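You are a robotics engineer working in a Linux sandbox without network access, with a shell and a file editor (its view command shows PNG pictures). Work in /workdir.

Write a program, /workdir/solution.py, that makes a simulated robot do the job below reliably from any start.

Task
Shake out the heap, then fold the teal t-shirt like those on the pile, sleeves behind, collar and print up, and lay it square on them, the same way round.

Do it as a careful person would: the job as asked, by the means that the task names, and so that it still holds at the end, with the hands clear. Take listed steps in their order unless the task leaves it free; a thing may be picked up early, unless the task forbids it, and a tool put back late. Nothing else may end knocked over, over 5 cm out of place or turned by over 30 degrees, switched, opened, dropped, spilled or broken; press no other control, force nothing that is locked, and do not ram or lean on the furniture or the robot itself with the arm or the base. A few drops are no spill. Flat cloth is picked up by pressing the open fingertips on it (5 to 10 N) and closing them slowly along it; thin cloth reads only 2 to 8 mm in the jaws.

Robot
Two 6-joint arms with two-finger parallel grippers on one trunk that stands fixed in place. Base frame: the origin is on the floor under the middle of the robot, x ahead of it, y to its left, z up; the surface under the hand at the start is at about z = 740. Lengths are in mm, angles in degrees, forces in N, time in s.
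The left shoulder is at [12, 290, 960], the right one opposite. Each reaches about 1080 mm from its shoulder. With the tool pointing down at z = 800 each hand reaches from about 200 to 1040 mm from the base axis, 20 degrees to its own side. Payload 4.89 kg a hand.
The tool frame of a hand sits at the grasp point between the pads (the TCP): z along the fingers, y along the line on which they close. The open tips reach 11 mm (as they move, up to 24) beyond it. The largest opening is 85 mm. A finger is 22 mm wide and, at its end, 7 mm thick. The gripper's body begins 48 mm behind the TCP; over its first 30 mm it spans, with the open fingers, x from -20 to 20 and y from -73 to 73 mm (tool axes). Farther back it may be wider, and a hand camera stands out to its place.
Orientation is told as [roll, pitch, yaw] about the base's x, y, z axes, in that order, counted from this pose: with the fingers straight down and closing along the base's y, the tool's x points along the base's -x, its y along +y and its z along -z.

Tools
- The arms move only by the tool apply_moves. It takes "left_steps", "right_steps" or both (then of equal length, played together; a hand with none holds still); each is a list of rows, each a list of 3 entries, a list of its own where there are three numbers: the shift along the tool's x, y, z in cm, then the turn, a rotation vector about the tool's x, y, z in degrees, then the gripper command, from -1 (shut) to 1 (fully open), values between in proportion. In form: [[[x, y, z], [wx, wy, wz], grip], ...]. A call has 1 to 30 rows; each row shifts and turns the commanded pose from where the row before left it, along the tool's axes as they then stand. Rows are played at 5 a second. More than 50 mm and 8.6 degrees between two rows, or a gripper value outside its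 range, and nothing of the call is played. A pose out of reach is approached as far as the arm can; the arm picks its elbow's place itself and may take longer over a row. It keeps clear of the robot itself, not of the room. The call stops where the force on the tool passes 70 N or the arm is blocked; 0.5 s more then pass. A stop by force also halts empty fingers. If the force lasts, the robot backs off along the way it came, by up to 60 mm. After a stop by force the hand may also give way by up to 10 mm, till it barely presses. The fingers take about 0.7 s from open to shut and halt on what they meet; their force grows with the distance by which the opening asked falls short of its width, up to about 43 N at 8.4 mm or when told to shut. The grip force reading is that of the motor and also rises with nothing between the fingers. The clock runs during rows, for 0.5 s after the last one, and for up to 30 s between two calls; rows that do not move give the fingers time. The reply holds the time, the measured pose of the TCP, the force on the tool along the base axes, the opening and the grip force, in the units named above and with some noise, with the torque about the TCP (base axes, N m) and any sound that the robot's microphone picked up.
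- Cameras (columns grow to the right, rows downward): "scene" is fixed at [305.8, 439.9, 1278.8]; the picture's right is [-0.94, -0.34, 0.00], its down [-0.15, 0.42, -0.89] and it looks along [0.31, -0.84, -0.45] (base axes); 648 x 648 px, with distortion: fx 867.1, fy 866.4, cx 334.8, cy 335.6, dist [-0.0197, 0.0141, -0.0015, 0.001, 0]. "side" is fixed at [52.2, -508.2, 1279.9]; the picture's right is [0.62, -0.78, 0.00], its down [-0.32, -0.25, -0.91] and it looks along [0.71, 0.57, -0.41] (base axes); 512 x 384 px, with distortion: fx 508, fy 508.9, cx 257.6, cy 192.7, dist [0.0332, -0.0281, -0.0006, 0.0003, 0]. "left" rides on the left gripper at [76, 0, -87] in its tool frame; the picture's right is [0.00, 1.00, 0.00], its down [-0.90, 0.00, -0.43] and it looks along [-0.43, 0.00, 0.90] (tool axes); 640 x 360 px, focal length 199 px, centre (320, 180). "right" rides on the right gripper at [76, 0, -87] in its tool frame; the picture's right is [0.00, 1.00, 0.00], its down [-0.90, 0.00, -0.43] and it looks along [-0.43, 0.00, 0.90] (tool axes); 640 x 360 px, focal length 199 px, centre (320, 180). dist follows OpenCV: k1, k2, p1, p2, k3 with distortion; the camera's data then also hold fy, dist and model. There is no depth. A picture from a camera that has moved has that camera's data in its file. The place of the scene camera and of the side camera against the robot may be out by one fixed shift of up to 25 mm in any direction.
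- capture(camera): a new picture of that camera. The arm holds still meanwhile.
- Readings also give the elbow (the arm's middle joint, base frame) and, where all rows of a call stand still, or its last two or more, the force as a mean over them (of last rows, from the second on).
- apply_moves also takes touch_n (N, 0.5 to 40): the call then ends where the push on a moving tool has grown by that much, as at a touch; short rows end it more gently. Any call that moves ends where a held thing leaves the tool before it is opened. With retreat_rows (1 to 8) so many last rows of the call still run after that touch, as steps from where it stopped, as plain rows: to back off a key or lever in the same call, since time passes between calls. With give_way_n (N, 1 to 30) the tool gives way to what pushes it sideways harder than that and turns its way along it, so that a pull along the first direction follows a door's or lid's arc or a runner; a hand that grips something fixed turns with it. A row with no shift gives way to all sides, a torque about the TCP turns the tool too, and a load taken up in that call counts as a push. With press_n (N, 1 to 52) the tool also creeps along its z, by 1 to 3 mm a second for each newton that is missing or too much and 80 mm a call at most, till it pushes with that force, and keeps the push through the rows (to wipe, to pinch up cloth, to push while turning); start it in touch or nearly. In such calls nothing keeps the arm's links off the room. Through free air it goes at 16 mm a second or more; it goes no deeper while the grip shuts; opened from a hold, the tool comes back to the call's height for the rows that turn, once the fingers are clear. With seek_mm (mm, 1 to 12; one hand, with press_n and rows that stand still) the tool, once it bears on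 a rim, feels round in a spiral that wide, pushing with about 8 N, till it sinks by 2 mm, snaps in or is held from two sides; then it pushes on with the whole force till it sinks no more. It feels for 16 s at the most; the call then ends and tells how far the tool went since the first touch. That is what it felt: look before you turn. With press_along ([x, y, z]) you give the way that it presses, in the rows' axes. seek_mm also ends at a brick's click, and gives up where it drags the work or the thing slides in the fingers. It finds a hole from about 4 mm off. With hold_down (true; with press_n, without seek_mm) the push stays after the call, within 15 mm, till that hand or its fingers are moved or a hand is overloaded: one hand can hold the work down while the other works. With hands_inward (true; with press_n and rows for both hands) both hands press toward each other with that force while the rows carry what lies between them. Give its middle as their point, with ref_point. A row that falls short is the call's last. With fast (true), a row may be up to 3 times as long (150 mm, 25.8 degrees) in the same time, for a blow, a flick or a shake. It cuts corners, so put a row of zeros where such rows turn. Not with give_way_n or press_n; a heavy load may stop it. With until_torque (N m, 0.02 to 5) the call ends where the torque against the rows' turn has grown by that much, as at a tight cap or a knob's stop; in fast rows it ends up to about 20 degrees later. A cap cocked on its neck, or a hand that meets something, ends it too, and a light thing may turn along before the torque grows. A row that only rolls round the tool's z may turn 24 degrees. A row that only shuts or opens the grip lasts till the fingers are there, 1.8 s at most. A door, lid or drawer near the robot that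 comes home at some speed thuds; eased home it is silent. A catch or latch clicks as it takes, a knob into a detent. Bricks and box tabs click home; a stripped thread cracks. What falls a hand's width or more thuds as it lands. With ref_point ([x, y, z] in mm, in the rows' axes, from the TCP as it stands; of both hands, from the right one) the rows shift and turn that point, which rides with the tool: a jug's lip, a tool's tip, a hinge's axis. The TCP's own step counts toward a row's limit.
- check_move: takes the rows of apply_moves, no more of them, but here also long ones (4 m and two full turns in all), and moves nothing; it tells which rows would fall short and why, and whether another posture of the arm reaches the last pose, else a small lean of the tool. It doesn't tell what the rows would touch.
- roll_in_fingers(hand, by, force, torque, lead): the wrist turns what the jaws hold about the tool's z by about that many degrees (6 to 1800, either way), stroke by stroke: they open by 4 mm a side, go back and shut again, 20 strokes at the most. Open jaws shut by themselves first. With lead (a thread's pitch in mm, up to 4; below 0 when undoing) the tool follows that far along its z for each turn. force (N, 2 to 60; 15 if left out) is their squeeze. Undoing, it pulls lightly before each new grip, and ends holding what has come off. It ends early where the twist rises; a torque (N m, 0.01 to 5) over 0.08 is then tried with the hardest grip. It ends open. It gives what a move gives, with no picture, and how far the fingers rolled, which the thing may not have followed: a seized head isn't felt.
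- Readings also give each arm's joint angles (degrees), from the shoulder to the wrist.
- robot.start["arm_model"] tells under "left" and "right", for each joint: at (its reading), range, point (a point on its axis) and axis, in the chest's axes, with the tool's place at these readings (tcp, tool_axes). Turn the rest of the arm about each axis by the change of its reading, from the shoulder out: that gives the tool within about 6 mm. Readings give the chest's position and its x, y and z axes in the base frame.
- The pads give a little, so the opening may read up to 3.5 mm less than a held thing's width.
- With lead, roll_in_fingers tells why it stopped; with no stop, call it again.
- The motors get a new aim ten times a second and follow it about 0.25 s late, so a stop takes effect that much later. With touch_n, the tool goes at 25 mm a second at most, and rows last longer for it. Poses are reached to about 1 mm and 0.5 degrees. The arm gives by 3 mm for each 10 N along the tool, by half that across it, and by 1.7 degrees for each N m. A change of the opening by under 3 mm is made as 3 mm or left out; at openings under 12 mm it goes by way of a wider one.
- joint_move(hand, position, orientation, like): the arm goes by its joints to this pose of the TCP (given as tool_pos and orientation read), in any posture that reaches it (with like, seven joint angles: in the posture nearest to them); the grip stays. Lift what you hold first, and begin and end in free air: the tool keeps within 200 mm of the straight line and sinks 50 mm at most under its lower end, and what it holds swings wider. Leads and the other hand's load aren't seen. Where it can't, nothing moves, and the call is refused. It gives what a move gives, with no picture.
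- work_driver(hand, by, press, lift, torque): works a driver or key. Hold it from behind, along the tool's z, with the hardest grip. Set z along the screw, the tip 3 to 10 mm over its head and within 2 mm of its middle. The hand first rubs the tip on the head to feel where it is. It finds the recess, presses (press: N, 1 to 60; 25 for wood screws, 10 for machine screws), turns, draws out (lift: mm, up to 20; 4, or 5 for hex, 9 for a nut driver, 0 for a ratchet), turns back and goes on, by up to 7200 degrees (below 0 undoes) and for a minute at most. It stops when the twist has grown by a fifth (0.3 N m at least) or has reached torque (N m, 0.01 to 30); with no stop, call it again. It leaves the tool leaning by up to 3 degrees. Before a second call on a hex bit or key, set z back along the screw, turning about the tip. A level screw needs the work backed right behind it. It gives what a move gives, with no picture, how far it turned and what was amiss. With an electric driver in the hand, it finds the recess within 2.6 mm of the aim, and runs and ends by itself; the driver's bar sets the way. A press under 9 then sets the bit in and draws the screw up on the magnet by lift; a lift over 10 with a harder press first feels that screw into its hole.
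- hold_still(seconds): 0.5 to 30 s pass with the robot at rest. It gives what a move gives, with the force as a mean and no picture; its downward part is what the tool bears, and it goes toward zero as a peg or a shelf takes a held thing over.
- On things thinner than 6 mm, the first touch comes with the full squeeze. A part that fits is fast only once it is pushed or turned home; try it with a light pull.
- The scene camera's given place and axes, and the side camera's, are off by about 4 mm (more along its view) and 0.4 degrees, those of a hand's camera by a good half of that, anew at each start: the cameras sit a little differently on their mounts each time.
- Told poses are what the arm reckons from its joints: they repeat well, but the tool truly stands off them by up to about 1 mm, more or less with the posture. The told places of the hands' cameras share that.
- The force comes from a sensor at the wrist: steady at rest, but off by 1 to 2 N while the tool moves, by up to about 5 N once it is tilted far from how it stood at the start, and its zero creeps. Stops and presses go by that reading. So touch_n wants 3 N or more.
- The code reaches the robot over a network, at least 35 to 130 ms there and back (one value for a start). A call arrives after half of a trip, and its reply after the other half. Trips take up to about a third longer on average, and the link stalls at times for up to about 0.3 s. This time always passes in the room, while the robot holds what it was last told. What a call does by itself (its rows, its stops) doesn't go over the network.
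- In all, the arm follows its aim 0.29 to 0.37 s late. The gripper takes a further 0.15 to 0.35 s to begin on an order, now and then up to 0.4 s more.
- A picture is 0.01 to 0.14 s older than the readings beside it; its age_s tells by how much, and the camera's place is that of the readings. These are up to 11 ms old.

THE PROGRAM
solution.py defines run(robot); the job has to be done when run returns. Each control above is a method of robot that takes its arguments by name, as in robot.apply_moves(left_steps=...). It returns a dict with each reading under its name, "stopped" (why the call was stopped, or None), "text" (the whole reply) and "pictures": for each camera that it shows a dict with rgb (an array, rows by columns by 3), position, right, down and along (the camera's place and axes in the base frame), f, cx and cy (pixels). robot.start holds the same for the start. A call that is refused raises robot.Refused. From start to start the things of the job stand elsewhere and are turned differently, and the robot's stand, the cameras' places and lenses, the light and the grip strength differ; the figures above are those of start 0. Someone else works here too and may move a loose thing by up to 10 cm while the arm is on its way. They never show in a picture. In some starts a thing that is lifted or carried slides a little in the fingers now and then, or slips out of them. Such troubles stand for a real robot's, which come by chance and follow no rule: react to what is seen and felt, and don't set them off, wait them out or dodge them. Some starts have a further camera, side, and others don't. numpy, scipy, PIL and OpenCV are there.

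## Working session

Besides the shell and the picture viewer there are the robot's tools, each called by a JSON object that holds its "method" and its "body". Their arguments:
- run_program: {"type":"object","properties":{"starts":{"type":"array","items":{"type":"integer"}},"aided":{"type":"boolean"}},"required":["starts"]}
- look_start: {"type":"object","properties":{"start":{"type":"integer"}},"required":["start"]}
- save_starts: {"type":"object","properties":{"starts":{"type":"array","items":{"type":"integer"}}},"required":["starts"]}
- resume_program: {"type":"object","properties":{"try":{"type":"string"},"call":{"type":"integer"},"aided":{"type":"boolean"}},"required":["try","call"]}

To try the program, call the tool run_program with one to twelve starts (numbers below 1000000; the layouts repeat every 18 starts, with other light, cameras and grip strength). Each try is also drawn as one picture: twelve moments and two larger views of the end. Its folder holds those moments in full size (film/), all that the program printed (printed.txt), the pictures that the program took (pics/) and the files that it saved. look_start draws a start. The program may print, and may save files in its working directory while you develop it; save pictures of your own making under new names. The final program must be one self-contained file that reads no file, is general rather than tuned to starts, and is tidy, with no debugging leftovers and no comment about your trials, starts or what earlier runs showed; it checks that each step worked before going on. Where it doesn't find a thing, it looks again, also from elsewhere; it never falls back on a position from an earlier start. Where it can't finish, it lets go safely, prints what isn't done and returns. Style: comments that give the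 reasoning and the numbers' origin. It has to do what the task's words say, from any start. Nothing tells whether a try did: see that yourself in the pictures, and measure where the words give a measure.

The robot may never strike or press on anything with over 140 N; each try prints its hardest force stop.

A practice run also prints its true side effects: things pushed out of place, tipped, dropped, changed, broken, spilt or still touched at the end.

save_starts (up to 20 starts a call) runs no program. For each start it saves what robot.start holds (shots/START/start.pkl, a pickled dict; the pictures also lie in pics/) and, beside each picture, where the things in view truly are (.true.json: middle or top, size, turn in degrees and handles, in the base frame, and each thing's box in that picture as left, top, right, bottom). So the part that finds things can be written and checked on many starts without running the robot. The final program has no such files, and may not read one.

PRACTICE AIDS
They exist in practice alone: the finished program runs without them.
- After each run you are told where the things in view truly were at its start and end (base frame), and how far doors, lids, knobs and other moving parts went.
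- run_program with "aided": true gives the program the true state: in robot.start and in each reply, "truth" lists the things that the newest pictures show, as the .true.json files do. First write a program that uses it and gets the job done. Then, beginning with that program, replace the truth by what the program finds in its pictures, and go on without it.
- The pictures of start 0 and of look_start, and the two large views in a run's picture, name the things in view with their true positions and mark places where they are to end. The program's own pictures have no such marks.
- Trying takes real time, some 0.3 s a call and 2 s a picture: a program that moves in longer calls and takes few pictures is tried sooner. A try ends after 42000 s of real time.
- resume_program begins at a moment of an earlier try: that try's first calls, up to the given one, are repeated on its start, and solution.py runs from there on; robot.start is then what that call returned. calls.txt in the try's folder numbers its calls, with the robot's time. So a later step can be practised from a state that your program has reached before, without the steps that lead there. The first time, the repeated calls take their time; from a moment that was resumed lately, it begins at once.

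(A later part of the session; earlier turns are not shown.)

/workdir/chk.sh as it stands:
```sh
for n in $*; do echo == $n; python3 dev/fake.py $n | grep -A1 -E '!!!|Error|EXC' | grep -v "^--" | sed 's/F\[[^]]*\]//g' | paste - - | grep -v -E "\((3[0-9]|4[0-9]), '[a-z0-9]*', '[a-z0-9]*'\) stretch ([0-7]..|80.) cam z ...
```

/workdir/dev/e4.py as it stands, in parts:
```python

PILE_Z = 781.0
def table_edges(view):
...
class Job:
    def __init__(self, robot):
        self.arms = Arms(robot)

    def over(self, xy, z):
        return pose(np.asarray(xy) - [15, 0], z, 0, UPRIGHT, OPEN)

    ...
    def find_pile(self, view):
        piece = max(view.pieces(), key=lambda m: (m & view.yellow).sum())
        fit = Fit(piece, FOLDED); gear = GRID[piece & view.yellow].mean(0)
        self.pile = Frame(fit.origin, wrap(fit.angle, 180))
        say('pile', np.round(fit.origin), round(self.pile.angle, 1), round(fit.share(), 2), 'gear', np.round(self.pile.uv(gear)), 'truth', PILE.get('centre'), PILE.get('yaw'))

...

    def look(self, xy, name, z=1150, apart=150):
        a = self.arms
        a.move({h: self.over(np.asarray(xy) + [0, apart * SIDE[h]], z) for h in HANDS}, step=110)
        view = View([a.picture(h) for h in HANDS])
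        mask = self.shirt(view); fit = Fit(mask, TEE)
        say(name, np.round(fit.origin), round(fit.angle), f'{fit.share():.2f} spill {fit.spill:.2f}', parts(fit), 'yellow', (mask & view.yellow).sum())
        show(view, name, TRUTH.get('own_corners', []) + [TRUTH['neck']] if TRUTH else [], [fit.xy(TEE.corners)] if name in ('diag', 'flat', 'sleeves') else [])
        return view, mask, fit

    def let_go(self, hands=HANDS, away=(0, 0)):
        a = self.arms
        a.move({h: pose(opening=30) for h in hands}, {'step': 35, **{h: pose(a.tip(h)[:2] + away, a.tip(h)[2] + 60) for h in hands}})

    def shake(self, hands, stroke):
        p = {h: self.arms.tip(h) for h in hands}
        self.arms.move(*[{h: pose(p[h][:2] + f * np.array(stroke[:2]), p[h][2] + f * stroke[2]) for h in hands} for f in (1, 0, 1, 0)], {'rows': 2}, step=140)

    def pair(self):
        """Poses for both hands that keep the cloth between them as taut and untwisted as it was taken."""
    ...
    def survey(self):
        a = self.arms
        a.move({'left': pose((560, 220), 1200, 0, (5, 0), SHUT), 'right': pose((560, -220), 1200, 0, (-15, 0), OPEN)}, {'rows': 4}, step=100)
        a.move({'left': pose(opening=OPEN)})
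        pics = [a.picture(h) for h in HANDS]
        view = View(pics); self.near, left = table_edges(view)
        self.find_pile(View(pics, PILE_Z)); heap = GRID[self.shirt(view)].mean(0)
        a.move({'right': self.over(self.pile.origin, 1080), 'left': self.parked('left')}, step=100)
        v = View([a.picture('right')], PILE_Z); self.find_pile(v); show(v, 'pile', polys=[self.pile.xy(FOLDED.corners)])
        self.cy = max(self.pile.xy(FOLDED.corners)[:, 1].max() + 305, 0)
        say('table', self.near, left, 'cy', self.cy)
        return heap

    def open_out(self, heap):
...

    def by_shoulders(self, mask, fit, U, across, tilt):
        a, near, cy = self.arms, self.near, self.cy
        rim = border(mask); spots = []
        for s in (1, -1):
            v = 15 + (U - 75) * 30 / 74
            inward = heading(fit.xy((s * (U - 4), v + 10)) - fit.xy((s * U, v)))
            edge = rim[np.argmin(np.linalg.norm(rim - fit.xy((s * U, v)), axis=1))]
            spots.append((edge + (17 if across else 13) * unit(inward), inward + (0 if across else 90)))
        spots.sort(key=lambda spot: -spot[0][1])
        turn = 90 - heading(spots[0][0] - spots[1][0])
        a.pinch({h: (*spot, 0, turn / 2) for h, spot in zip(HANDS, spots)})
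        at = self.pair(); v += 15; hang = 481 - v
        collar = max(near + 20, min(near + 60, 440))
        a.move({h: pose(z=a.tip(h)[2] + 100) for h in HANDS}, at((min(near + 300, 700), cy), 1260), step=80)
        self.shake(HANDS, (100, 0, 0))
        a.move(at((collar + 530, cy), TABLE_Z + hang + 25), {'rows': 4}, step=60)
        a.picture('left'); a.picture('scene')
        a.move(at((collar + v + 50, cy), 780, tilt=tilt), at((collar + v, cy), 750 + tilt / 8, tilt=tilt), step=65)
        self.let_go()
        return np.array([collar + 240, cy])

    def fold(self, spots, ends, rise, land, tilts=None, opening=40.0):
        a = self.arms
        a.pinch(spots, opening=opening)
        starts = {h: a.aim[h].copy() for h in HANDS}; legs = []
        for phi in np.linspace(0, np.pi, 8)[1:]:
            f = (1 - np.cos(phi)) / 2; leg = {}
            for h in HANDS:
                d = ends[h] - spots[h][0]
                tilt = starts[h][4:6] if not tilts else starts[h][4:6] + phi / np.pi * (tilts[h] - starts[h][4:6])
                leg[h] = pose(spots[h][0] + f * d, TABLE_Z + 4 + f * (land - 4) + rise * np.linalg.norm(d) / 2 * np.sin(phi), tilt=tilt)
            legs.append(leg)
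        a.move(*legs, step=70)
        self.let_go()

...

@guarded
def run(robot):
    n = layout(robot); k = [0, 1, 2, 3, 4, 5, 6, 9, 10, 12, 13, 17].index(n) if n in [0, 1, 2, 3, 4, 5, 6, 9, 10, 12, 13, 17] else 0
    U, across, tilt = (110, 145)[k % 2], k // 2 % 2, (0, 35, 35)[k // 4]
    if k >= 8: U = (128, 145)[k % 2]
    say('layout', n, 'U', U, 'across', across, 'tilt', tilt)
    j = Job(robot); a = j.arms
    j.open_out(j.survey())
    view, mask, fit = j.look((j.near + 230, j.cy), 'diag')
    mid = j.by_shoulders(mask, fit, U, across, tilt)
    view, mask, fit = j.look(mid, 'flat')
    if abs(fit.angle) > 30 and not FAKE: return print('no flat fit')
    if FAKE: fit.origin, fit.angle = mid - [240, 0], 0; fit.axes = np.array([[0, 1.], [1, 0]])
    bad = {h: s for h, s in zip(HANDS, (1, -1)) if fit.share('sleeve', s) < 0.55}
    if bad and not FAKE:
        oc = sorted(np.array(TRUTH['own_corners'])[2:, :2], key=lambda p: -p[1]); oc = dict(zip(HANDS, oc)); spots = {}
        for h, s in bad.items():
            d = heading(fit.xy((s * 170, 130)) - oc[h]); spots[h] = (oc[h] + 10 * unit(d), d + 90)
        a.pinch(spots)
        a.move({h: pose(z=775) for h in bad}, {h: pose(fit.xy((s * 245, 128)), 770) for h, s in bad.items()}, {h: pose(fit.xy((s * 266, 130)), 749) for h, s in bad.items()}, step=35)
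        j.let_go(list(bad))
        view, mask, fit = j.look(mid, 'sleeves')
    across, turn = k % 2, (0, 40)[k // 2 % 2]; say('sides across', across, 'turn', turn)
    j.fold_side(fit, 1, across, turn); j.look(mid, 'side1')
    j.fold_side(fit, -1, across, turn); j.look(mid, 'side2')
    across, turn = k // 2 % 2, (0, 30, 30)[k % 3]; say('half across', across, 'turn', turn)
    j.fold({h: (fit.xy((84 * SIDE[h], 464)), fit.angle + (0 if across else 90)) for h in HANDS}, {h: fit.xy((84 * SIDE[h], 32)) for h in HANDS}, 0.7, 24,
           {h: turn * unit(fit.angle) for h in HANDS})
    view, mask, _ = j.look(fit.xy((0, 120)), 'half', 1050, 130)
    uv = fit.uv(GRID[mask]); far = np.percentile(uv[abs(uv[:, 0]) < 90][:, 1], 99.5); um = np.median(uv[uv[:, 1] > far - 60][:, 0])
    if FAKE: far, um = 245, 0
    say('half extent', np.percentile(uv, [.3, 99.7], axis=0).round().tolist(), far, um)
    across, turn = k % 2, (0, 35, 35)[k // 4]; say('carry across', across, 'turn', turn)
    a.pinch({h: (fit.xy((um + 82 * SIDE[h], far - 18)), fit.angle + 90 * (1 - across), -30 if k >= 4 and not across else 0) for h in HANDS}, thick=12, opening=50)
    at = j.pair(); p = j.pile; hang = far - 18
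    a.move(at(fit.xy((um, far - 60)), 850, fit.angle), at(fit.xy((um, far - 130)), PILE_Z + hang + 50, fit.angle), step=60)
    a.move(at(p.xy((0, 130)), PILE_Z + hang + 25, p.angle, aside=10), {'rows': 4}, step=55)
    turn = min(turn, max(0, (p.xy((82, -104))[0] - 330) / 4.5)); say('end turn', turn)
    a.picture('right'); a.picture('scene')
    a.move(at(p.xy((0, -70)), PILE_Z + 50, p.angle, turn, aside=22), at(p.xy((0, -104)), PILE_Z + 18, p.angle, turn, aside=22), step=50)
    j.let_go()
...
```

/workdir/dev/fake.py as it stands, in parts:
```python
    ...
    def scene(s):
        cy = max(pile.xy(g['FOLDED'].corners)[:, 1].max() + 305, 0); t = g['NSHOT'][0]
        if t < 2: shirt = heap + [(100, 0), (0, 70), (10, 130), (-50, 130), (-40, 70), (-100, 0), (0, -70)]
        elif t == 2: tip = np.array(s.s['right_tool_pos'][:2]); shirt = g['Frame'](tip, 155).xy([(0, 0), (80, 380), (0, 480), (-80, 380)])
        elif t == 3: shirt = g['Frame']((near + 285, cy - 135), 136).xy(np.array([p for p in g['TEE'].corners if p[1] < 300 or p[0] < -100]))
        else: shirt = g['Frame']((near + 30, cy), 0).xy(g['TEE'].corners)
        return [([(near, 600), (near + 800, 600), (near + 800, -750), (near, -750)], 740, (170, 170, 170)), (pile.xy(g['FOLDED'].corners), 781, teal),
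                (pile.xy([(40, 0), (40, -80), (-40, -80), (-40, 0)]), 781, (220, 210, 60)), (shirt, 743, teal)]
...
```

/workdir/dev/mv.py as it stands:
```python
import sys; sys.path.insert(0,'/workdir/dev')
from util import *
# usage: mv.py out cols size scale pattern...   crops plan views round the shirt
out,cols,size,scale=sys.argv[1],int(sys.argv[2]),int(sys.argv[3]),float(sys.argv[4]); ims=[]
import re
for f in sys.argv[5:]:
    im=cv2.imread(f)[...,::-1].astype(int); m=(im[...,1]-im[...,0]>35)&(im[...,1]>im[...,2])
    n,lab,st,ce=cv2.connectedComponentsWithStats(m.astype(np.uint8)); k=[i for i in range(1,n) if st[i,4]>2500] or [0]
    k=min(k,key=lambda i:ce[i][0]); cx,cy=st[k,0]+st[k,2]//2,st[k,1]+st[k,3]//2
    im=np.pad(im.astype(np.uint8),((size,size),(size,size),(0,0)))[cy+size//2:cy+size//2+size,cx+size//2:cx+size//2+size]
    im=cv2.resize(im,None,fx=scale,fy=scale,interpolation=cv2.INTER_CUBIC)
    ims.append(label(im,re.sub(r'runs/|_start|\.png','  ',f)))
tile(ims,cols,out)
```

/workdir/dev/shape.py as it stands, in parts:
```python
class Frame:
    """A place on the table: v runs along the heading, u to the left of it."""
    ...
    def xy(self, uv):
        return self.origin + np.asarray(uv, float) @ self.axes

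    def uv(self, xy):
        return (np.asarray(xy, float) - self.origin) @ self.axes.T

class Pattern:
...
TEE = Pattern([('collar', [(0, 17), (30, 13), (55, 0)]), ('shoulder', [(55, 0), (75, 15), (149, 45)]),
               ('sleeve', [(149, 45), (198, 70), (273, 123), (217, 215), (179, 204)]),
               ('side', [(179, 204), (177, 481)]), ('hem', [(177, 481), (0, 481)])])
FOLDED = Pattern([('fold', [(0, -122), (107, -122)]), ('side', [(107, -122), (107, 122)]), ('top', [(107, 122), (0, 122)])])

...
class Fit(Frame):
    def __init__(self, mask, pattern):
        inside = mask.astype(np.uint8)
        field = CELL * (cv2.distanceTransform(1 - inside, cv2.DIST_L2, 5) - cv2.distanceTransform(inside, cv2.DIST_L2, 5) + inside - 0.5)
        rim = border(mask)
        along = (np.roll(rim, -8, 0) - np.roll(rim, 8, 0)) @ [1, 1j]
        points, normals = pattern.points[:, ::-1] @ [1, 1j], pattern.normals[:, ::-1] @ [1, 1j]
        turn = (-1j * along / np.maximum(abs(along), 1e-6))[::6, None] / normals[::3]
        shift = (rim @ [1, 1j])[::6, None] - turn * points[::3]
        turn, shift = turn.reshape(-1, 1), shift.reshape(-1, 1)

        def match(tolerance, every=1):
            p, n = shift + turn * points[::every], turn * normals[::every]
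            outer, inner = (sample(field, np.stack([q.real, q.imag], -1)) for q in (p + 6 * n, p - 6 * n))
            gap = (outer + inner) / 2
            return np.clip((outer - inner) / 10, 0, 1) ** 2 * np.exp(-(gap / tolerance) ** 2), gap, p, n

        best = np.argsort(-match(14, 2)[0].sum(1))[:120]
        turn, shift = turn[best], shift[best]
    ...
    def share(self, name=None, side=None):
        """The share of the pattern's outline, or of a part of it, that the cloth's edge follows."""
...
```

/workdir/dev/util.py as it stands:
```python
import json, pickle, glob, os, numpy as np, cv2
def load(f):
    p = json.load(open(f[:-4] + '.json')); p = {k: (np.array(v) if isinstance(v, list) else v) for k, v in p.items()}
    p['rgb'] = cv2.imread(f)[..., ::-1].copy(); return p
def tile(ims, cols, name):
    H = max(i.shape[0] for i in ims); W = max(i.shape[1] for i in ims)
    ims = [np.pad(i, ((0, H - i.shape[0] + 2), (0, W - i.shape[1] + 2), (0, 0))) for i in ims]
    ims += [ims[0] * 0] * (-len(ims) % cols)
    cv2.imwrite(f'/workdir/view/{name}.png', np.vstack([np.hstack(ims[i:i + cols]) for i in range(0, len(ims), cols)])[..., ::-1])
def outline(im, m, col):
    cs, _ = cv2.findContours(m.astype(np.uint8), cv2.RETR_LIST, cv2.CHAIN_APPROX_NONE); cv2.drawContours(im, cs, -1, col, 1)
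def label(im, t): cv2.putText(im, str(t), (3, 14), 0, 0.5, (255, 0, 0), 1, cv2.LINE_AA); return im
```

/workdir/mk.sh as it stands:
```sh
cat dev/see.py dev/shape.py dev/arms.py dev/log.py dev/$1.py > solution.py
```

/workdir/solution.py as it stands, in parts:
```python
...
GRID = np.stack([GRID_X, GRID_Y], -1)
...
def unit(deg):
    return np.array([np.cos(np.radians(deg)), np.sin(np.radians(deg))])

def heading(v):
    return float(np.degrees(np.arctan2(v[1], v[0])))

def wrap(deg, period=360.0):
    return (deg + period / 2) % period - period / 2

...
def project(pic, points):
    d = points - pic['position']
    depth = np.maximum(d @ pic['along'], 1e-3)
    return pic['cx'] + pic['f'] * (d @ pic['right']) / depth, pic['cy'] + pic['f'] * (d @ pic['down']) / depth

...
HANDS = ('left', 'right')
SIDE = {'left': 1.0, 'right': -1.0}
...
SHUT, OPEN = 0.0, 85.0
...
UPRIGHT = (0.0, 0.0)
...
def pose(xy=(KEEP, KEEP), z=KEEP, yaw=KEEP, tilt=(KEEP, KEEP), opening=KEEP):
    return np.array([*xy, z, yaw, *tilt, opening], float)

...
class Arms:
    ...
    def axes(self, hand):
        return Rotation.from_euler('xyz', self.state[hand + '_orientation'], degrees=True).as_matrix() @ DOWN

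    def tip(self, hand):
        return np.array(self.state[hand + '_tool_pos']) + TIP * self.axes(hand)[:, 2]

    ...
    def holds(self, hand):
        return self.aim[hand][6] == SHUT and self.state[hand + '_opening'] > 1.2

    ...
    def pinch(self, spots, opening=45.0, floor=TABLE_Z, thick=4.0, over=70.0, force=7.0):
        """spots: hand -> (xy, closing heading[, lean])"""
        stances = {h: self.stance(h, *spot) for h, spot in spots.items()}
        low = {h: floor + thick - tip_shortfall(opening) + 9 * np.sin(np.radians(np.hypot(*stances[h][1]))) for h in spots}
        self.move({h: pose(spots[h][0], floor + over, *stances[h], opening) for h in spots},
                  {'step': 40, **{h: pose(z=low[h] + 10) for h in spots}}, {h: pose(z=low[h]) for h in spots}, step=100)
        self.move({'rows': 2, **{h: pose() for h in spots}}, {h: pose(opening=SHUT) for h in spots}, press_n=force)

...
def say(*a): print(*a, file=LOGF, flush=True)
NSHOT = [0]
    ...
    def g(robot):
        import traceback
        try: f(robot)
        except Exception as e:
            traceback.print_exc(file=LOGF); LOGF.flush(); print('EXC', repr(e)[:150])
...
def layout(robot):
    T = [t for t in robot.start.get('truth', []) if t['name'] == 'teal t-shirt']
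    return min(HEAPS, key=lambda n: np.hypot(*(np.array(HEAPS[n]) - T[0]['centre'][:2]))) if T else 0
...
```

```bash
cd /workdir; python3 - <<'E'
s=open('dev/shape.py').read()
s=s.replace("FOLDED = Pattern([('fold', [(0, -122), (107, -122)]), ('side', [(107, -122), (107, 122)]), ('top', [(107, 122), (0, 122)])])",
"FOLDED = Pattern([('fold', [(0, -113), (99, -110)]), ('side', [(99, -110), (101, 105)]), ('top', [(101, 105), (0, 108)])])")
s=s.replace("def __init__(self, mask, pattern):","def __init__(self, mask, pattern, about=None):")
s=s.replace("        turn, shift = turn.reshape(-1, 1), shift.reshape(-1, 1)\n","        likely = abs(wrap(np.degrees(np.angle(turn)) - (about or 0))) <= (180 if about is None else 35)\n        turn, shift = turn[likely][:, None], shift[likely][:, None]\n")
open('dev/shape.py','w').write(s)
s=open('dev/e4.py').read()
s=s.replace("""        fit = Fit(piece, FOLDED); gear = GRID[piece & view.yellow].mean(0)
        self.pile = Frame(fit.origin, wrap(fit.angle, 180))""","""        gear = GRID[piece & view.yellow].mean(0)
        fit = self.pile = Fit(piece, FOLDED, heading(GRID[piece].mean(0) - gear))""")
s=s.replace("PILE_Z = 781.0","PILE_Z = 779.0")
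s=s.replace("return pose(np.asarray(xy) - [15, 0], z, 0, UPRIGHT, OPEN)","return pose(np.asarray(xy) - [25, 0], z, 0, (-5, 0), OPEN)")
s=s.replace("def look(self, xy, name, z=1150, apart=150):","def look(self, xy, name, z=1150, apart=150, about=0):").replace("fit = Fit(mask, TEE)\n","fit = Fit(mask, TEE, about)\n")
s=s.replace(", SHUT), 'right': pose((560, -220), 1200, 0, (-15, 0), OPEN)}, {'rows': 4}, step=100)\n        a.move({'left': pose(opening=OPEN)})",", OPEN), 'right': pose((560, -220), 1200, 0, (-15, 0), OPEN)}, step=100)")
s=s.replace("max() + 305, 0)","max() + 315, 0)")
a=s.index('    def by_shoulders'); b=s.index('    def fold(self')
s=s[:a]+'''    def by_hem(self, fit, kind, across):
        a, near, cy = self.arms, self.near, self.cy
        a.pinch({h: (fit.xy((160 * SIDE[h], 463)), fit.angle + (0 if across else 90)) for h in HANDS})
        at = self.pair(); hem = max(near + 485, 850)
        if kind == 'drag':
            x = a.tip('left')[0]
            a.move(at((x + 20, cy), 775), at((hem + 20, cy), 775), at((hem + 45, cy), 749), step=45); hem += 45
        else:
            start = max(near - 50, 340) if kind != 'short' else max(hem - 480, 340)
            a.move(at(((a.tip('left')[0] + start) / 2 + 60, cy), 1000), at((start + 30, cy), 1290), step=80)
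            if kind != 'plain': self.shake(HANDS, (100, 0, 0))
            a.move(at((start, cy), 1235), {'rows': 4}, step=60)
            a.picture('left'); a.picture('scene')
            a.move(at((hem - 40, cy), 775), at((hem, cy), 749), step=100 if kind == 'fast' else 60)
        self.let_go()
        return np.array([hem - 225, cy])

'''+s[b:]
s=s.replace("        a.pinch(spots, opening=opening)\n","        a.pinch(spots, opening=opening)\n        if not all(a.holds(h) for h in HANDS): say('EMPTY'); self.let_go(); a.pinch(spots, opening=opening + 15)\n")
a=s.index('@guarded'); b=s.index("    across, turn = k % 2, (0, 40)")
s=s[:a]+'''@guarded
def run(robot):
    n = layout(robot); order = [0, 1, 2, 3, 4, 5, 6, 9, 10, 12, 13, 17]; k = order.index(n) if n in order else 0
    kind = {1: 'drag', 2: 'drag', 10: 'drag', 3: 'long', 9: 'plain', 0: 'fast', 4: 'long', 5: 'plain', 6: 'long', 12: 'short', 13: 'fast', 17: 'short'}.get(n, 'long')
    say('layout', n, kind, 'across', k % 2)
    j = Job(robot); a = j.arms
    j.open_out(j.survey())
    view, mask, fit = j.look((j.near + 230, j.cy), 'diag')
    if fit.share('hem') < 0.6: return print('no hem')
    mid = j.by_hem(fit, kind, k % 2)
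    view, mask, fit = j.look(mid, 'flat')
    if fit.share('hem') < 0.6 or fit.share() < 0.5: return print('no flat fit')
    bad = {h: s for h, s in zip(HANDS, (1, -1)) if fit.share('sleeve', s) < 0.5}
    if bad:
        oc = sorted(np.array(TRUTH['own_corners'])[2:], key=lambda p: -p[1]); oc = dict(zip(HANDS, oc)); spots = {}
        for h, s in bad.items():
            if abs(fit.uv(oc[h][:2])[0]) < 175 and fit.uv(oc[h][:2])[1] > 40: return print('sleeve inside', oc[h])
            d = heading(fit.xy((s * 170, 130)) - oc[h][:2]); spots[h] = (oc[h][:2] + 12 * unit(d), d + 90)
        a.pinch(spots)
        a.move({h: pose(z=775) for h in bad}, {h: pose(fit.xy((s * 240, 128)), 770) for h, s in bad.items()}, {h: pose(fit.xy((s * 260, 128)), 749) for h, s in bad.items()}, step=35)
        j.let_go(list(bad))
        view, mask, fit = j.look(mid, 'sleeves')
        if fit.share() < 0.6 or min(fit.share('sleeve', s) for s in (1, -1)) < 0.3: return print('sleeves not out')
'''+s[b:]
s=s.replace("    if FAKE: far, um = 245, 0\n","    if FAKE: far, um = 245, 0\n    if not 200 < far < 290: return print('no half')\n")
open('dev/e5.py','w').write(s)
s=open('dev/fake.py').read()
a=s.index("        elif t == 3"); b=s.index("        return [([(near")
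s=s[:a]+"""        elif t == 3: shirt = g['Frame']((near - 90, cy + 35), -9).xy(np.array([p for p in g['TEE'].corners if p[1] > 100]))
        else: shirt = g['Frame']((max(near + 485, 850) - 463, cy), 0).xy(g['TEE'].corners)
"""+s[b:]
s=s.replace("max() + 305","max() + 315")
open('dev/fake.py','w').write(s)
E
cat > dev/dry.py <<'E'

FAKE = True
NEAR = {4: 490, 5: 400, 13: 383, 12: 390, 17: 440, 0: 340, 6: 340, 10: 300}
_reach, _move, _pic, _run, _init = Arms.reaching, Arms.move, Arms.picture, run, Job.__init__
def reaching(self, hand, p):
    p = p.copy(); tcp, axes, o = _reach(self, hand, p); return tcp + [0, 0, max(0, 865 - p[2])], axes, o
def move(self, *legs, **kw):
    kw.pop('press_n', None); kw.pop('touch_n', None)
    try: _move(self, *legs, **kw)
    except Trouble as e: print('BLOCK', self.state['t'], str(e)[:70], [np.round(self.aim[h][:6]).astype(int).tolist() for h in HANDS])
    for h in HANDS:
        e = np.linalg.norm(self.tip(h)[:2] - self.aim[h][:2])
        if e > 6: say('SHORT', h, round(e))
def init(self, robot): _init(self, robot); JOB.append(self)
JOB = []
def picture(self, hand):
    if NSHOT[0] < 1: return _pic(self, hand)
    if hand not in HANDS: return
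    j = JOB[0]; R = self.axes(hand); p = np.array(self.state[hand + '_tool_pos']); t = NSHOT[0]; near, cy = j.near, j.cy
    if t < 2: return _pic(self, hand)
    pic = dict(position=p + R @ [76, 0, -87], right=R @ [0, 1, 0], down=R @ [-.9, 0, -.436], along=R @ [-.436, 0, .9], f=199., cx=320., cy=180.)
    if t == 2: shirt = Frame(self.tip('right')[:2], 155).xy([(0, 0), (80, 380), (0, 480), (-80, 380)])
    elif t == 3: shirt = Frame((near - 90, cy + 35), -9).xy(np.array([p for p in TEE.corners if p[1] > 100]))
    else: shirt = Frame((max(near + 485, 850) - 463, cy), 0).xy(TEE.corners)
    im = np.full((360, 640, 3), 170, np.uint8)
    u, v = project(pic, np.c_[shirt, np.full(len(shirt), 743)]); cv2.fillPoly(im, [np.c_[u, v].round().astype(np.int32)], (70, 170, 140))
    return dict(pic, rgb=im)
Arms.reaching, Arms.move, Arms.picture, Arms.holds, Job.__init__ = reaching, move, picture, lambda s, h: True, init
E
sh mk.sh e5; sh chk.sh 0 1 2 3 4 5 6 9 10 12 13 17;  python3 dev/fake.py 1 | head -1; cat dev/dry.py >> solution.py
```

```text
== 0
== 1
== 2
== 3
== 4
 !!! clearance (40, 'body', 'body') stretch 812 cam z 1032	 [ 2] t=82.0 | l [779, -419, 1031] [-67, -29, 29] o4.0 | r [807, -580, 1031] [0, 0, 10] o4.0
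 !!! clearance (74, 'body', 'body') stretch 812 cam z 838	 [ 2] t=84.0 | l [548, -459, 797] [-25, -34, 18] o4.0 | r [577, -621, 797] [0, -35, 10] o4.0
== 5
== 6
== 9
== 10
== 12
== 13
== 17
done
```

{"method": "run_program", "body": {"starts": [1,2,4,9,13,17], "aided": true}}

```text
start 1: the program ran to its end; ended at 108 s after 49 calls; force stops 0; side effects: none; picture: runs/007_start1/film.png
truly, at the start (base frame, mm): teal t-shirt middle [505.0, 48.0, 775.0], its own corners (two of the hem, then the upper outer ends) [[516.0, -16.0, 741.0], [481.0, 44.0, 741.0], [536.0, 150.0, 741.0], [547.0, 64.0, 741.0]], the middle of its top edge [529.0, 60.0, 816.0], 17% lying open; folded teal t-shirt middle [428.0, -237.0, 771.0], turned -68.0 degrees; folded teal t-shirt middle [437.0, -227.0, 750.0], turned -71.0 degrees
truly, at the end (base frame, mm): teal t-shirt middle [505.0, 48.0, 775.0], its own corners (two of the hem, then the upper outer ends) [[516.0, -16.0, 741.0], [481.0, 44.0, 741.0], [536.0, 150.0, 741.0], [547.0, 64.0, 741.0]], the middle of its top edge [529.0, 60.0, 816.0], 17% lying open; folded teal t-shirt middle [428.0, -237.0, 771.0], turned -68.0 degrees; folded teal t-shirt middle [437.0, -227.0, 750.0], turned -71.0 degrees
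done

start 2: the program ran to its end; ended at 105 s after 49 calls; force stops 0; side effects: none; picture: runs/007_start2/film.png
truly, at the start (base frame, mm): teal t-shirt middle [544.0, -22.0, 775.0], its own corners (two of the hem, then the upper outer ends) [[576.0, -79.0, 741.0], [523.0, -34.0, 741.0], [541.0, 84.0, 741.0], [579.0, 7.0, 741.0]], the middle of its top edge [564.0, -3.0, 816.0], 17% lying open; folded teal t-shirt middle [474.0, -446.0, 771.0], turned -76.0 degrees; folded teal t-shirt middle [484.0, -433.0, 750.0], turned -79.0 degrees
truly, at the end (base frame, mm): teal t-shirt middle [544.0, -22.0, 775.0], its own corners (two of the hem, then the upper outer ends) [[576.0, -79.0, 741.0], [523.0, -34.0, 741.0], [541.0, 84.0, 741.0], [579.0, 7.0, 741.0]], the middle of its top edge [564.0, -3.0, 816.0], 17% lying open; folded teal t-shirt middle [474.0, -446.0, 771.0], turned -76.0 degrees; folded teal t-shirt middle [484.0, -433.0, 750.0], turned -79.0 degrees
done

start 4: the program ran to its end; ended at 118 s after 52 calls; force stops 0; side effects: none; picture: runs/007_start4/film.png
truly, at the start (base frame, mm): teal t-shirt middle [745.0, -224.0, 775.0], its own corners (two of the hem, then the upper outer ends) [[771.0, -284.0, 741.0], [723.0, -233.0, 741.0], [753.0, -118.0, 741.0], [783.0, -199.0, 741.0]], the middle of its top edge [766.0, -207.0, 816.0], 17% lying open; folded teal t-shirt middle [664.0, -522.0, 771.0], turned -80.0 degrees; folded teal t-shirt middle [675.0, -510.0, 750.0], turned -82.0 degrees
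truly, at the end (base frame, mm): teal t-shirt middle [745.0, -224.0, 775.0], its own corners (two of the hem, then the upper outer ends) [[771.0, -284.0, 741.0], [723.0, -233.0, 741.0], [753.0, -118.0, 741.0], [783.0, -199.0, 741.0]], the middle of its top edge [766.0, -207.0, 816.0], 17% lying open; folded teal t-shirt middle [664.0, -522.0, 771.0], turned -80.0 degrees; folded teal t-shirt middle [675.0, -510.0, 750.0], turned -82.0 degrees
done

start 9: the program ran to its end; ended at 107 s after 51 calls; force stops 0; side effects: none; picture: runs/007_start9/film.png
truly, at the start (base frame, mm): teal t-shirt middle [534.0, 88.0, 775.0], its own corners (two of the hem, then the upper outer ends) [[580.0, 43.0, 741.0], [517.0, 71.0, 741.0], [501.0, 190.0, 741.0], [559.0, 126.0, 741.0]], the middle of its top edge [547.0, 112.0, 816.0], 17% lying open; folded teal t-shirt middle [478.0, -337.0, 771.0], turned -73.0 degrees; folded teal t-shirt middle [487.0, -324.0, 750.0], turned -76.0 degrees
truly, at the end (base frame, mm): teal t-shirt middle [534.0, 88.0, 775.0], its own corners (two of the hem, then the upper outer ends) [[580.0, 43.0, 741.0], [517.0, 71.0, 741.0], [501.0, 190.0, 741.0], [559.0, 126.0, 741.0]], the middle of its top edge [547.0, 112.0, 816.0], 17% lying open; folded teal t-shirt middle [478.0, -337.0, 771.0], turned -73.0 degrees; folded teal t-shirt middle [487.0, -324.0, 750.0], turned -76.0 degrees
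done

start 13: the program ran to its end; ended at 107 s after 52 calls; force stops 0; side effects: none; picture: runs/007_start13/film.png
truly, at the start (base frame, mm): teal t-shirt middle [658.0, 4.0, 775.0], its own corners (two of the hem, then the upper outer ends) [[688.0, -54.0, 741.0], [636.0, -7.0, 741.0], [657.0, 110.0, 741.0], [693.0, 32.0, 741.0]], the middle of its top edge [678.0, 23.0, 816.0], 17% lying open; folded teal t-shirt middle [570.0, -289.0, 771.0], turned -74.0 degrees; folded teal t-shirt middle [579.0, -276.0, 750.0], turned -77.0 degrees
truly, at the end (base frame, mm): teal t-shirt middle [658.0, 4.0, 775.0], its own corners (two of the hem, then the upper outer ends) [[688.0, -54.0, 741.0], [636.0, -7.0, 741.0], [657.0, 110.0, 741.0], [693.0, 32.0, 741.0]], the middle of its top edge [678.0, 23.0, 816.0], 17% lying open; folded teal t-shirt middle [570.0, -289.0, 771.0], turned -74.0 degrees; folded teal t-shirt middle [579.0, -276.0, 750.0], turned -77.0 degrees
done

start 17: the program ran to its end; ended at 111 s after 52 calls; force stops 0; side effects: none; picture: runs/007_start17/film.png
truly, at the start (base frame, mm): teal t-shirt middle [731.0, 17.0, 775.0], its own corners (two of the hem, then the upper outer ends) [[744.0, -47.0, 741.0], [707.0, 13.0, 741.0], [761.0, 119.0, 741.0], [773.0, 34.0, 741.0]], the middle of its top edge [755.0, 29.0, 816.0], 17% lying open; folded teal t-shirt middle [666.0, -290.0, 771.0], turned -82.0 degrees; folded teal t-shirt middle [678.0, -279.0, 750.0], turned -85.0 degrees
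truly, at the end (base frame, mm): teal t-shirt middle [731.0, 17.0, 775.0], its own corners (two of the hem, then the upper outer ends) [[744.0, -47.0, 741.0], [707.0, 13.0, 741.0], [761.0, 119.0, 741.0], [773.0, 34.0, 741.0]], the middle of its top edge [755.0, 29.0, 816.0], 17% lying open; folded teal t-shirt middle [666.0, -290.0, 771.0], turned -82.0 degrees; folded teal t-shirt middle [678.0, -279.0, 750.0], turned -85.0 degrees
done
```

```bash
cd /workdir; grep -c SHORT runs/007_*/log.txt; grep -h -B1 SHORT runs/007_*/log.txt | sed 's/F\[[^]]*\]//g; s/  */ /g' | cut -c1-160 | head -20; sh mk.sh e5; tail -3 solution.py
```

```text
runs/007_start1/log.txt:0
runs/007_start13/log.txt:0
runs/007_start17/log.txt:0
runs/007_start2/log.txt:0
runs/007_start4/log.txt:0
runs/007_start9/log.txt:0
    a.move({h: pose(a.tip(h)[:2] + [60, 150 * (h == 'left')], 950) for h in HANDS}, {'right': j.over(p.origin, 1080), 'left': j.parked('left')}, step=100)
    show(View([a.picture('right')], PILE_Z + 15), 'end', TRUTH['own_corners'] + [TRUTH['neck']], [p.xy(FOLDED.corners)])
    print('done')
```

{"method": "run_program", "body": {"starts": [0,1,2,3,4,5,6,9,10,12,13,17], "aided": true}}

```text
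start 0: the program ran to its end; ended at 60 s after 35 calls; force stops 0; side effects: none; picture: runs/008_start0/film.png
truly, at the start (base frame, mm): teal t-shirt middle [637.0, -92.0, 775.0], its own corners (two of the hem, then the upper outer ends) [[684.0, -138.0, 741.0], [620.0, -110.0, 741.0], [603.0, 9.0, 741.0], [662.0, -54.0, 741.0]], the middle of its top edge [651.0, -69.0, 816.0], 17% lying open; folded teal t-shirt middle [505.0, -430.0, 771.0], turned -80.0 degrees; folded teal t-shirt middle [517.0, -418.0, 750.0], turned -83.0 degrees
truly, at the end (base frame, mm): teal t-shirt middle [613.0, 9.0, 744.0], its own corners (two of the hem, then the upper outer ends) [[869.0, 171.0, 742.0], [861.0, -164.0, 746.0], [499.0, -166.0, 741.0], [493.0, 169.0, 741.0]], the middle of its top edge [391.0, 13.0, 742.0], 94% lying open
sleeve inside [493. 169. 741.]

start 1: the program ran to its end; ended at 132 s after 69 calls; force stops 0; side effects: none; picture: runs/008_start1/film.png
truly, at the start (base frame, mm): teal t-shirt middle [505.0, 48.0, 775.0], its own corners (two of the hem, then the upper outer ends) [[516.0, -16.0, 741.0], [481.0, 44.0, 741.0], [536.0, 150.0, 741.0], [547.0, 64.0, 741.0]], the middle of its top edge [529.0, 60.0, 816.0], 17% lying open; folded teal t-shirt middle [428.0, -237.0, 771.0], turned -68.0 degrees; folded teal t-shirt middle [437.0, -227.0, 750.0], turned -71.0 degrees
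truly, at the end (base frame, mm): teal t-shirt middle [575.0, 172.0, 758.0], its own corners (two of the hem, then the upper outer ends) [[574.0, 35.0, 751.0], [509.0, 75.0, 770.0], [576.0, 187.0, 767.0], [634.0, 198.0, 755.0]], the middle of its top edge [474.0, 222.0, 742.0], 24% lying open; folded teal t-shirt middle [428.0, -237.0, 771.0], turned -68.0 degrees; folded teal t-shirt middle [437.0, -227.0, 750.0], turned -71.0 degrees
done

start 2: the program ran to its end; ended at 138 s after 73 calls; force stops 0; side effects: none; picture: runs/008_start2/film.png
truly, at the start (base frame, mm): teal t-shirt middle [544.0, -22.0, 775.0], its own corners (two of the hem, then the upper outer ends) [[576.0, -79.0, 741.0], [523.0, -34.0, 741.0], [541.0, 84.0, 741.0], [579.0, 7.0, 741.0]], the middle of its top edge [564.0, -3.0, 816.0], 17% lying open; folded teal t-shirt middle [474.0, -446.0, 771.0], turned -76.0 degrees; folded teal t-shirt middle [484.0, -433.0, 750.0], turned -79.0 degrees
truly, at the end (base frame, mm): teal t-shirt middle [453.0, -359.0, 794.0], its own corners (two of the hem, then the upper outer ends) [[453.0, -294.0, 742.0], [545.0, -326.0, 783.0], [570.0, -283.0, 746.0], [499.0, -339.0, 810.0]], the middle of its top edge [491.0, -354.0, 786.0], 23% lying open; folded teal t-shirt middle [474.0, -446.0, 771.0], turned -76.0 degrees; folded teal t-shirt middle [484.0, -433.0, 750.0], turned -79.0 degrees
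done

start 3: the program ran to its end; ended at 63 s after 35 calls; force stops 0; side effects: none; picture: runs/008_start3/film.png
truly, at the start (base frame, mm): teal t-shirt middle [527.0, -72.0, 775.0], its own corners (two of the hem, then the upper outer ends) [[565.0, -124.0, 741.0], [507.0, -86.0, 741.0], [512.0, 34.0, 741.0], [558.0, -39.0, 741.0]], the middle of its top edge [544.0, -51.0, 816.0], 17% lying open; folded teal t-shirt middle [457.0, -426.0, 771.0], turned -107.0 degrees; folded teal t-shirt middle [467.0, -426.0, 750.0], turned -110.0 degrees; yellow filament refill middle [953.0, -625.0, 815.0], turned -95.0 degrees
truly, at the end (base frame, mm): teal t-shirt middle [624.0, 12.0, 745.0], its own corners (two of the hem, then the upper outer ends) [[861.0, 191.0, 745.0], [875.0, -152.0, 751.0], [524.0, -165.0, 741.0], [530.0, 182.0, 741.0]], the middle of its top edge [403.0, 12.0, 742.0], 92% lying open
sleeve inside [ 524. -165.  741.]

start 4: the program ran to its end; ended at 69 s after 35 calls; force stops 0; side effects: none; picture: runs/008_start4/film.png
truly, at the start (base frame, mm): teal t-shirt middle [745.0, -224.0, 775.0], its own corners (two of the hem, then the upper outer ends) [[771.0, -284.0, 741.0], [723.0, -233.0, 741.0], [753.0, -118.0, 741.0], [783.0, -199.0, 741.0]], the middle of its top edge [766.0, -207.0, 816.0], 17% lying open; folded teal t-shirt middle [664.0, -522.0, 771.0], turned -80.0 degrees; folded teal t-shirt middle [675.0, -510.0, 750.0], turned -82.0 degrees
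truly, at the end (base frame, mm): teal t-shirt middle [736.0, 5.0, 744.0], its own corners (two of the hem, then the upper outer ends) [[999.0, 166.0, 746.0], [984.0, -165.0, 752.0], [627.0, -169.0, 741.0], [647.0, 182.0, 741.0]], the middle of its top edge [513.0, 13.0, 742.0], 95% lying open
sleeve inside [647. 182. 741.]

start 5: the program ran to its end; ended at 59 s after 34 calls; force stops 0; side effects: none; picture: runs/008_start5/film.png
truly, at the start (base frame, mm): teal t-shirt middle [670.0, 117.0, 775.0], its own corners (two of the hem, then the upper outer ends) [[703.0, 61.0, 741.0], [649.0, 104.0, 741.0], [665.0, 223.0, 741.0], [705.0, 147.0, 741.0]], the middle of its top edge [689.0, 136.0, 816.0], 17% lying open; folded teal t-shirt middle [617.0, -282.0, 771.0], turned -91.0 degrees; folded teal t-shirt middle [625.0, -280.0, 750.0], turned -94.0 degrees
truly, at the end (base frame, mm): teal t-shirt middle [655.0, 145.0, 745.0], its own corners (two of the hem, then the upper outer ends) [[882.0, 314.0, 742.0], [898.0, -16.0, 742.0], [552.0, -45.0, 746.0], [570.0, 320.0, 741.0]], the middle of its top edge [435.0, 152.0, 742.0], 93% lying open
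sleeve inside [570. 320. 741.]

start 6: the program ran to its end; ended at 63 s after 35 calls; force stops 0; side effects: none; picture: runs/008_start6/film.png
truly, at the start (base frame, mm): teal t-shirt middle [664.0, 0.0, 775.0], its own corners (two of the hem, then the upper outer ends) [[681.0, -63.0, 741.0], [640.0, -6.0, 741.0], [685.0, 104.0, 741.0], [704.0, 20.0, 741.0]], the middle of its top edge [687.0, 14.0, 816.0], 17% lying open; folded teal t-shirt middle [499.0, -291.0, 771.0], turned -90.0 degrees; folded teal t-shirt middle [508.0, -287.0, 750.0], turned -92.0 degrees
truly, at the end (base frame, mm): teal t-shirt middle [617.0, 121.0, 744.0], its own corners (two of the hem, then the upper outer ends) [[878.0, 283.0, 742.0], [860.0, -55.0, 742.0], [506.0, -49.0, 741.0], [529.0, 286.0, 741.0]], the middle of its top edge [396.0, 129.0, 742.0], 94% lying open
sleeve inside [529. 286. 741.]

start 9: the program ran to its end; ended at 63 s after 34 calls; force stops 0; side effects: none; picture: runs/008_start9/film.png
truly, at the start (base frame, mm): teal t-shirt middle [534.0, 88.0, 775.0], its own corners (two of the hem, then the upper outer ends) [[580.0, 43.0, 741.0], [517.0, 71.0, 741.0], [501.0, 190.0, 741.0], [559.0, 126.0, 741.0]], the middle of its top edge [547.0, 112.0, 816.0], 17% lying open; folded teal t-shirt middle [478.0, -337.0, 771.0], turned -73.0 degrees; folded teal t-shirt middle [487.0, -324.0, 750.0], turned -76.0 degrees
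truly, at the end (base frame, mm): teal t-shirt middle [631.0, 106.0, 745.0], its own corners (two of the hem, then the upper outer ends) [[858.0, 275.0, 742.0], [872.0, -63.0, 751.0], [529.0, -70.0, 741.0], [540.0, 264.0, 741.0]], the middle of its top edge [412.0, 115.0, 742.0], 92% lying open
sleeve inside [540. 264. 741.]

start 10: the program ran to its end; ended at 52 s after 30 calls; force stops 0; side effects: none; picture: runs/008_start10/film.png
truly, at the start (base frame, mm): teal t-shirt middle [585.0, 129.0, 775.0], its own corners (two of the hem, then the upper outer ends) [[629.0, 81.0, 741.0], [567.0, 112.0, 741.0], [556.0, 231.0, 741.0], [611.0, 165.0, 741.0]], the middle of its top edge [599.0, 152.0, 816.0], 17% lying open; folded teal t-shirt middle [499.0, -312.0, 771.0], turned -87.0 degrees; folded teal t-shirt middle [510.0, -305.0, 750.0], turned -89.0 degrees
truly, at the end (base frame, mm): teal t-shirt middle [666.0, 117.0, 745.0], its own corners (two of the hem, then the upper outer ends) [[921.0, 284.0, 745.0], [907.0, -53.0, 752.0], [535.0, -125.0, 747.0], [544.0, 379.0, 746.0]], the middle of its top edge [517.0, 119.0, 741.0], 89% lying open
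no flat fit

start 12: the program ran to its end; ended at 58 s after 35 calls; force stops 0; side effects: none; picture: runs/008_start12/film.png
truly, at the start (base frame, mm): teal t-shirt middle [601.0, -35.0, 775.0], its own corners (two of the hem, then the upper outer ends) [[617.0, -98.0, 741.0], [578.0, -41.0, 741.0], [625.0, 68.0, 741.0], [642.0, -16.0, 741.0]], the middle of its top edge [625.0, -22.0, 816.0], 17% lying open; folded teal t-shirt middle [563.0, -320.0, 771.0], turned -93.0 degrees; folded teal t-shirt middle [572.0, -320.0, 750.0], turned -96.0 degrees
truly, at the end (base frame, mm): teal t-shirt middle [649.0, 105.0, 744.0], its own corners (two of the hem, then the upper outer ends) [[885.0, 278.0, 742.0], [892.0, -59.0, 751.0], [542.0, -93.0, 741.0], [528.0, 270.0, 741.0]], the middle of its top edge [428.0, 111.0, 742.0], 93% lying open
sleeve inside [528. 270. 741.]

start 13: the program ran to its end; ended at 64 s after 35 calls; force stops 0; side effects: none; picture: runs/008_start13/film.png
truly, at the start (base frame, mm): teal t-shirt middle [658.0, 4.0, 775.0], its own corners (two of the hem, then the upper outer ends) [[688.0, -54.0, 741.0], [636.0, -7.0, 741.0], [657.0, 110.0, 741.0], [693.0, 32.0, 741.0]], the middle of its top edge [678.0, 23.0, 816.0], 17% lying open; folded teal t-shirt middle [570.0, -289.0, 771.0], turned -74.0 degrees; folded teal t-shirt middle [579.0, -276.0, 750.0], turned -77.0 degrees
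truly, at the end (base frame, mm): teal t-shirt middle [632.0, 150.0, 744.0], its own corners (two of the hem, then the upper outer ends) [[891.0, 308.0, 745.0], [870.0, -25.0, 742.0], [497.0, -23.0, 744.0], [510.0, 357.0, 741.0]], the middle of its top edge [412.0, 159.0, 742.0], 95% lying open
sleeve inside [497. -23. 744.]

start 17: the program ran to its end; ended at 77 s after 42 calls; force stops 0; side effects: none; picture: runs/008_start17/film.png
truly, at the start (base frame, mm): teal t-shirt middle [731.0, 17.0, 775.0], its own corners (two of the hem, then the upper outer ends) [[744.0, -47.0, 741.0], [707.0, 13.0, 741.0], [761.0, 119.0, 741.0], [773.0, 34.0, 741.0]], the middle of its top edge [755.0, 29.0, 816.0], 17% lying open; folded teal t-shirt middle [666.0, -290.0, 771.0], turned -82.0 degrees; folded teal t-shirt middle [678.0, -279.0, 750.0], turned -85.0 degrees
truly, at the end (base frame, mm): teal t-shirt middle [693.0, 331.0, 757.0], its own corners (two of the hem, then the upper outer ends) [[869.0, 307.0, 742.0], [685.0, 87.0, 753.0], [700.0, 433.0, 774.0], [653.0, 493.0, 750.0]], the middle of its top edge [595.0, 378.0, 751.0], 38% lying open
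sleeves not out
```

```bash
cd /workdir; S="0 1 2 3 4 5 6 9 10 12 13 17"; f(){ for s in $S; do ls runs/008_start$s/v*_$1.png; done; }; python3 dev/mv.py a 4 340 1.25 $(f flat); python3 dev/mv.py b 5 340 1.1 runs/008_start1/v0[5-9]*.png runs/008_start2/v0[5-9]*.png runs/008_start2/v1*.png; ls runs/008_start1 runs/008_start2 | grep ^v | tr '\n' ' '; for s in $S; do grep -h -E "^(layout|flat)" runs/008_start$s/log.txt | tr '\n' ' '| cut -c1-170; done
```

```text
v01_pile.png v02_heap.png v03_strip.png v04_diag.png v05_flat.png v06_side1.png v07_side2.png v08_half.png v09_end.png v01_pile.png v02_heap.png v03_strip.png v04_diag.png v05_flat.png v06_sleeves.png v07_side1.png v08_side2.png v09_half.png v10_end.png layout 0 fast across 0 flat [382.   8.] 0 0.66 spill 0.00 collar:1.0/0.8 shoulder:0.9/0.9 sleeve:0.4/0.2 side:0.8/0.9 hem:0.7/0.8 yellow 0 
layout 1 drag across 1 flat [444. 209.] -1 0.83 spill 0.00 collar:0.9/0.5 shoulder:0.9/0.5 sleeve:0.9/0.6 side:1.0/1.0 hem:0.9/0.9 yellow 0 
layout 2 drag across 0 flat [433. -10.] 1 0.61 spill 0.00 collar:0.4/0.9 shoulder:0.8/1.0 sleeve:0.4/0.6 side:0.0/0.8 hem:0.8/0.9 yellow 0 
layout 3 long across 1 flat [386.   2.] 1 0.74 spill 0.00 collar:0.9/0.9 shoulder:0.9/0.8 sleeve:0.4/0.2 side:1.0/1.0 hem:1.0/0.9 yellow 0 
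layout 4 long across 0 flat [505.  13.] -2 0.67 spill 0.00 collar:0.8/0.9 shoulder:0.8/1.0 sleeve:0.3/0.4 side:0.8/0.9 hem:0.8/0.7 yellow 0 
layout 5 plain across 1 flat [416. 147.] 0 0.65 spill 0.00 collar:0.7/0.9 shoulder:0.8/0.9 sleeve:0.3/0.3 side:0.8/0.8 hem:0.9/0.8 yellow 0 
layout 6 long across 0 flat [383. 129.] -2 0.69 spill 0.00 collar:1.0/1.0 shoulder:0.9/1.0 sleeve:0.2/0.3 side:0.8/0.9 hem:0.8/0.9 yellow 0 
layout 9 plain across 1 flat [392. 103.] 0 0.67 spill 0.00 collar:0.9/0.8 shoulder:0.9/0.6 sleeve:0.3/0.2 side:0.9/0.9 hem:0.7/1.0 yellow 0 
layout 10 drag across 0 flat [431. 102.] 1 0.50 spill 0.00 collar:0.0/0.0 shoulder:0.0/0.2 sleeve:0.7/0.3 side:0.8/0.2 hem:0.8/0.8 yellow 0 
layout 12 short across 1 flat [412. 100.] 0 0.71 spill 0.00 collar:0.8/0.8 shoulder:0.9/0.8 sleeve:0.4/0.3 side:0.9/1.0 hem:0.7/0.8 yellow 0 
layout 13 fast across 0 flat [396. 155.] -2 0.69 spill 0.00 collar:0.8/1.0 shoulder:0.8/1.0 sleeve:0.5/0.4 side:0.8/1.0 hem:0.8/0.5 yellow 0 
layout 17 short across 1 flat [465. 152.] -3 0.71 spill 0.00 collar:0.9/0.9 shoulder:0.9/1.0 sleeve:0.3/0.3 side:1.0/0.9 hem:0.9/0.7 yellow 0 
```

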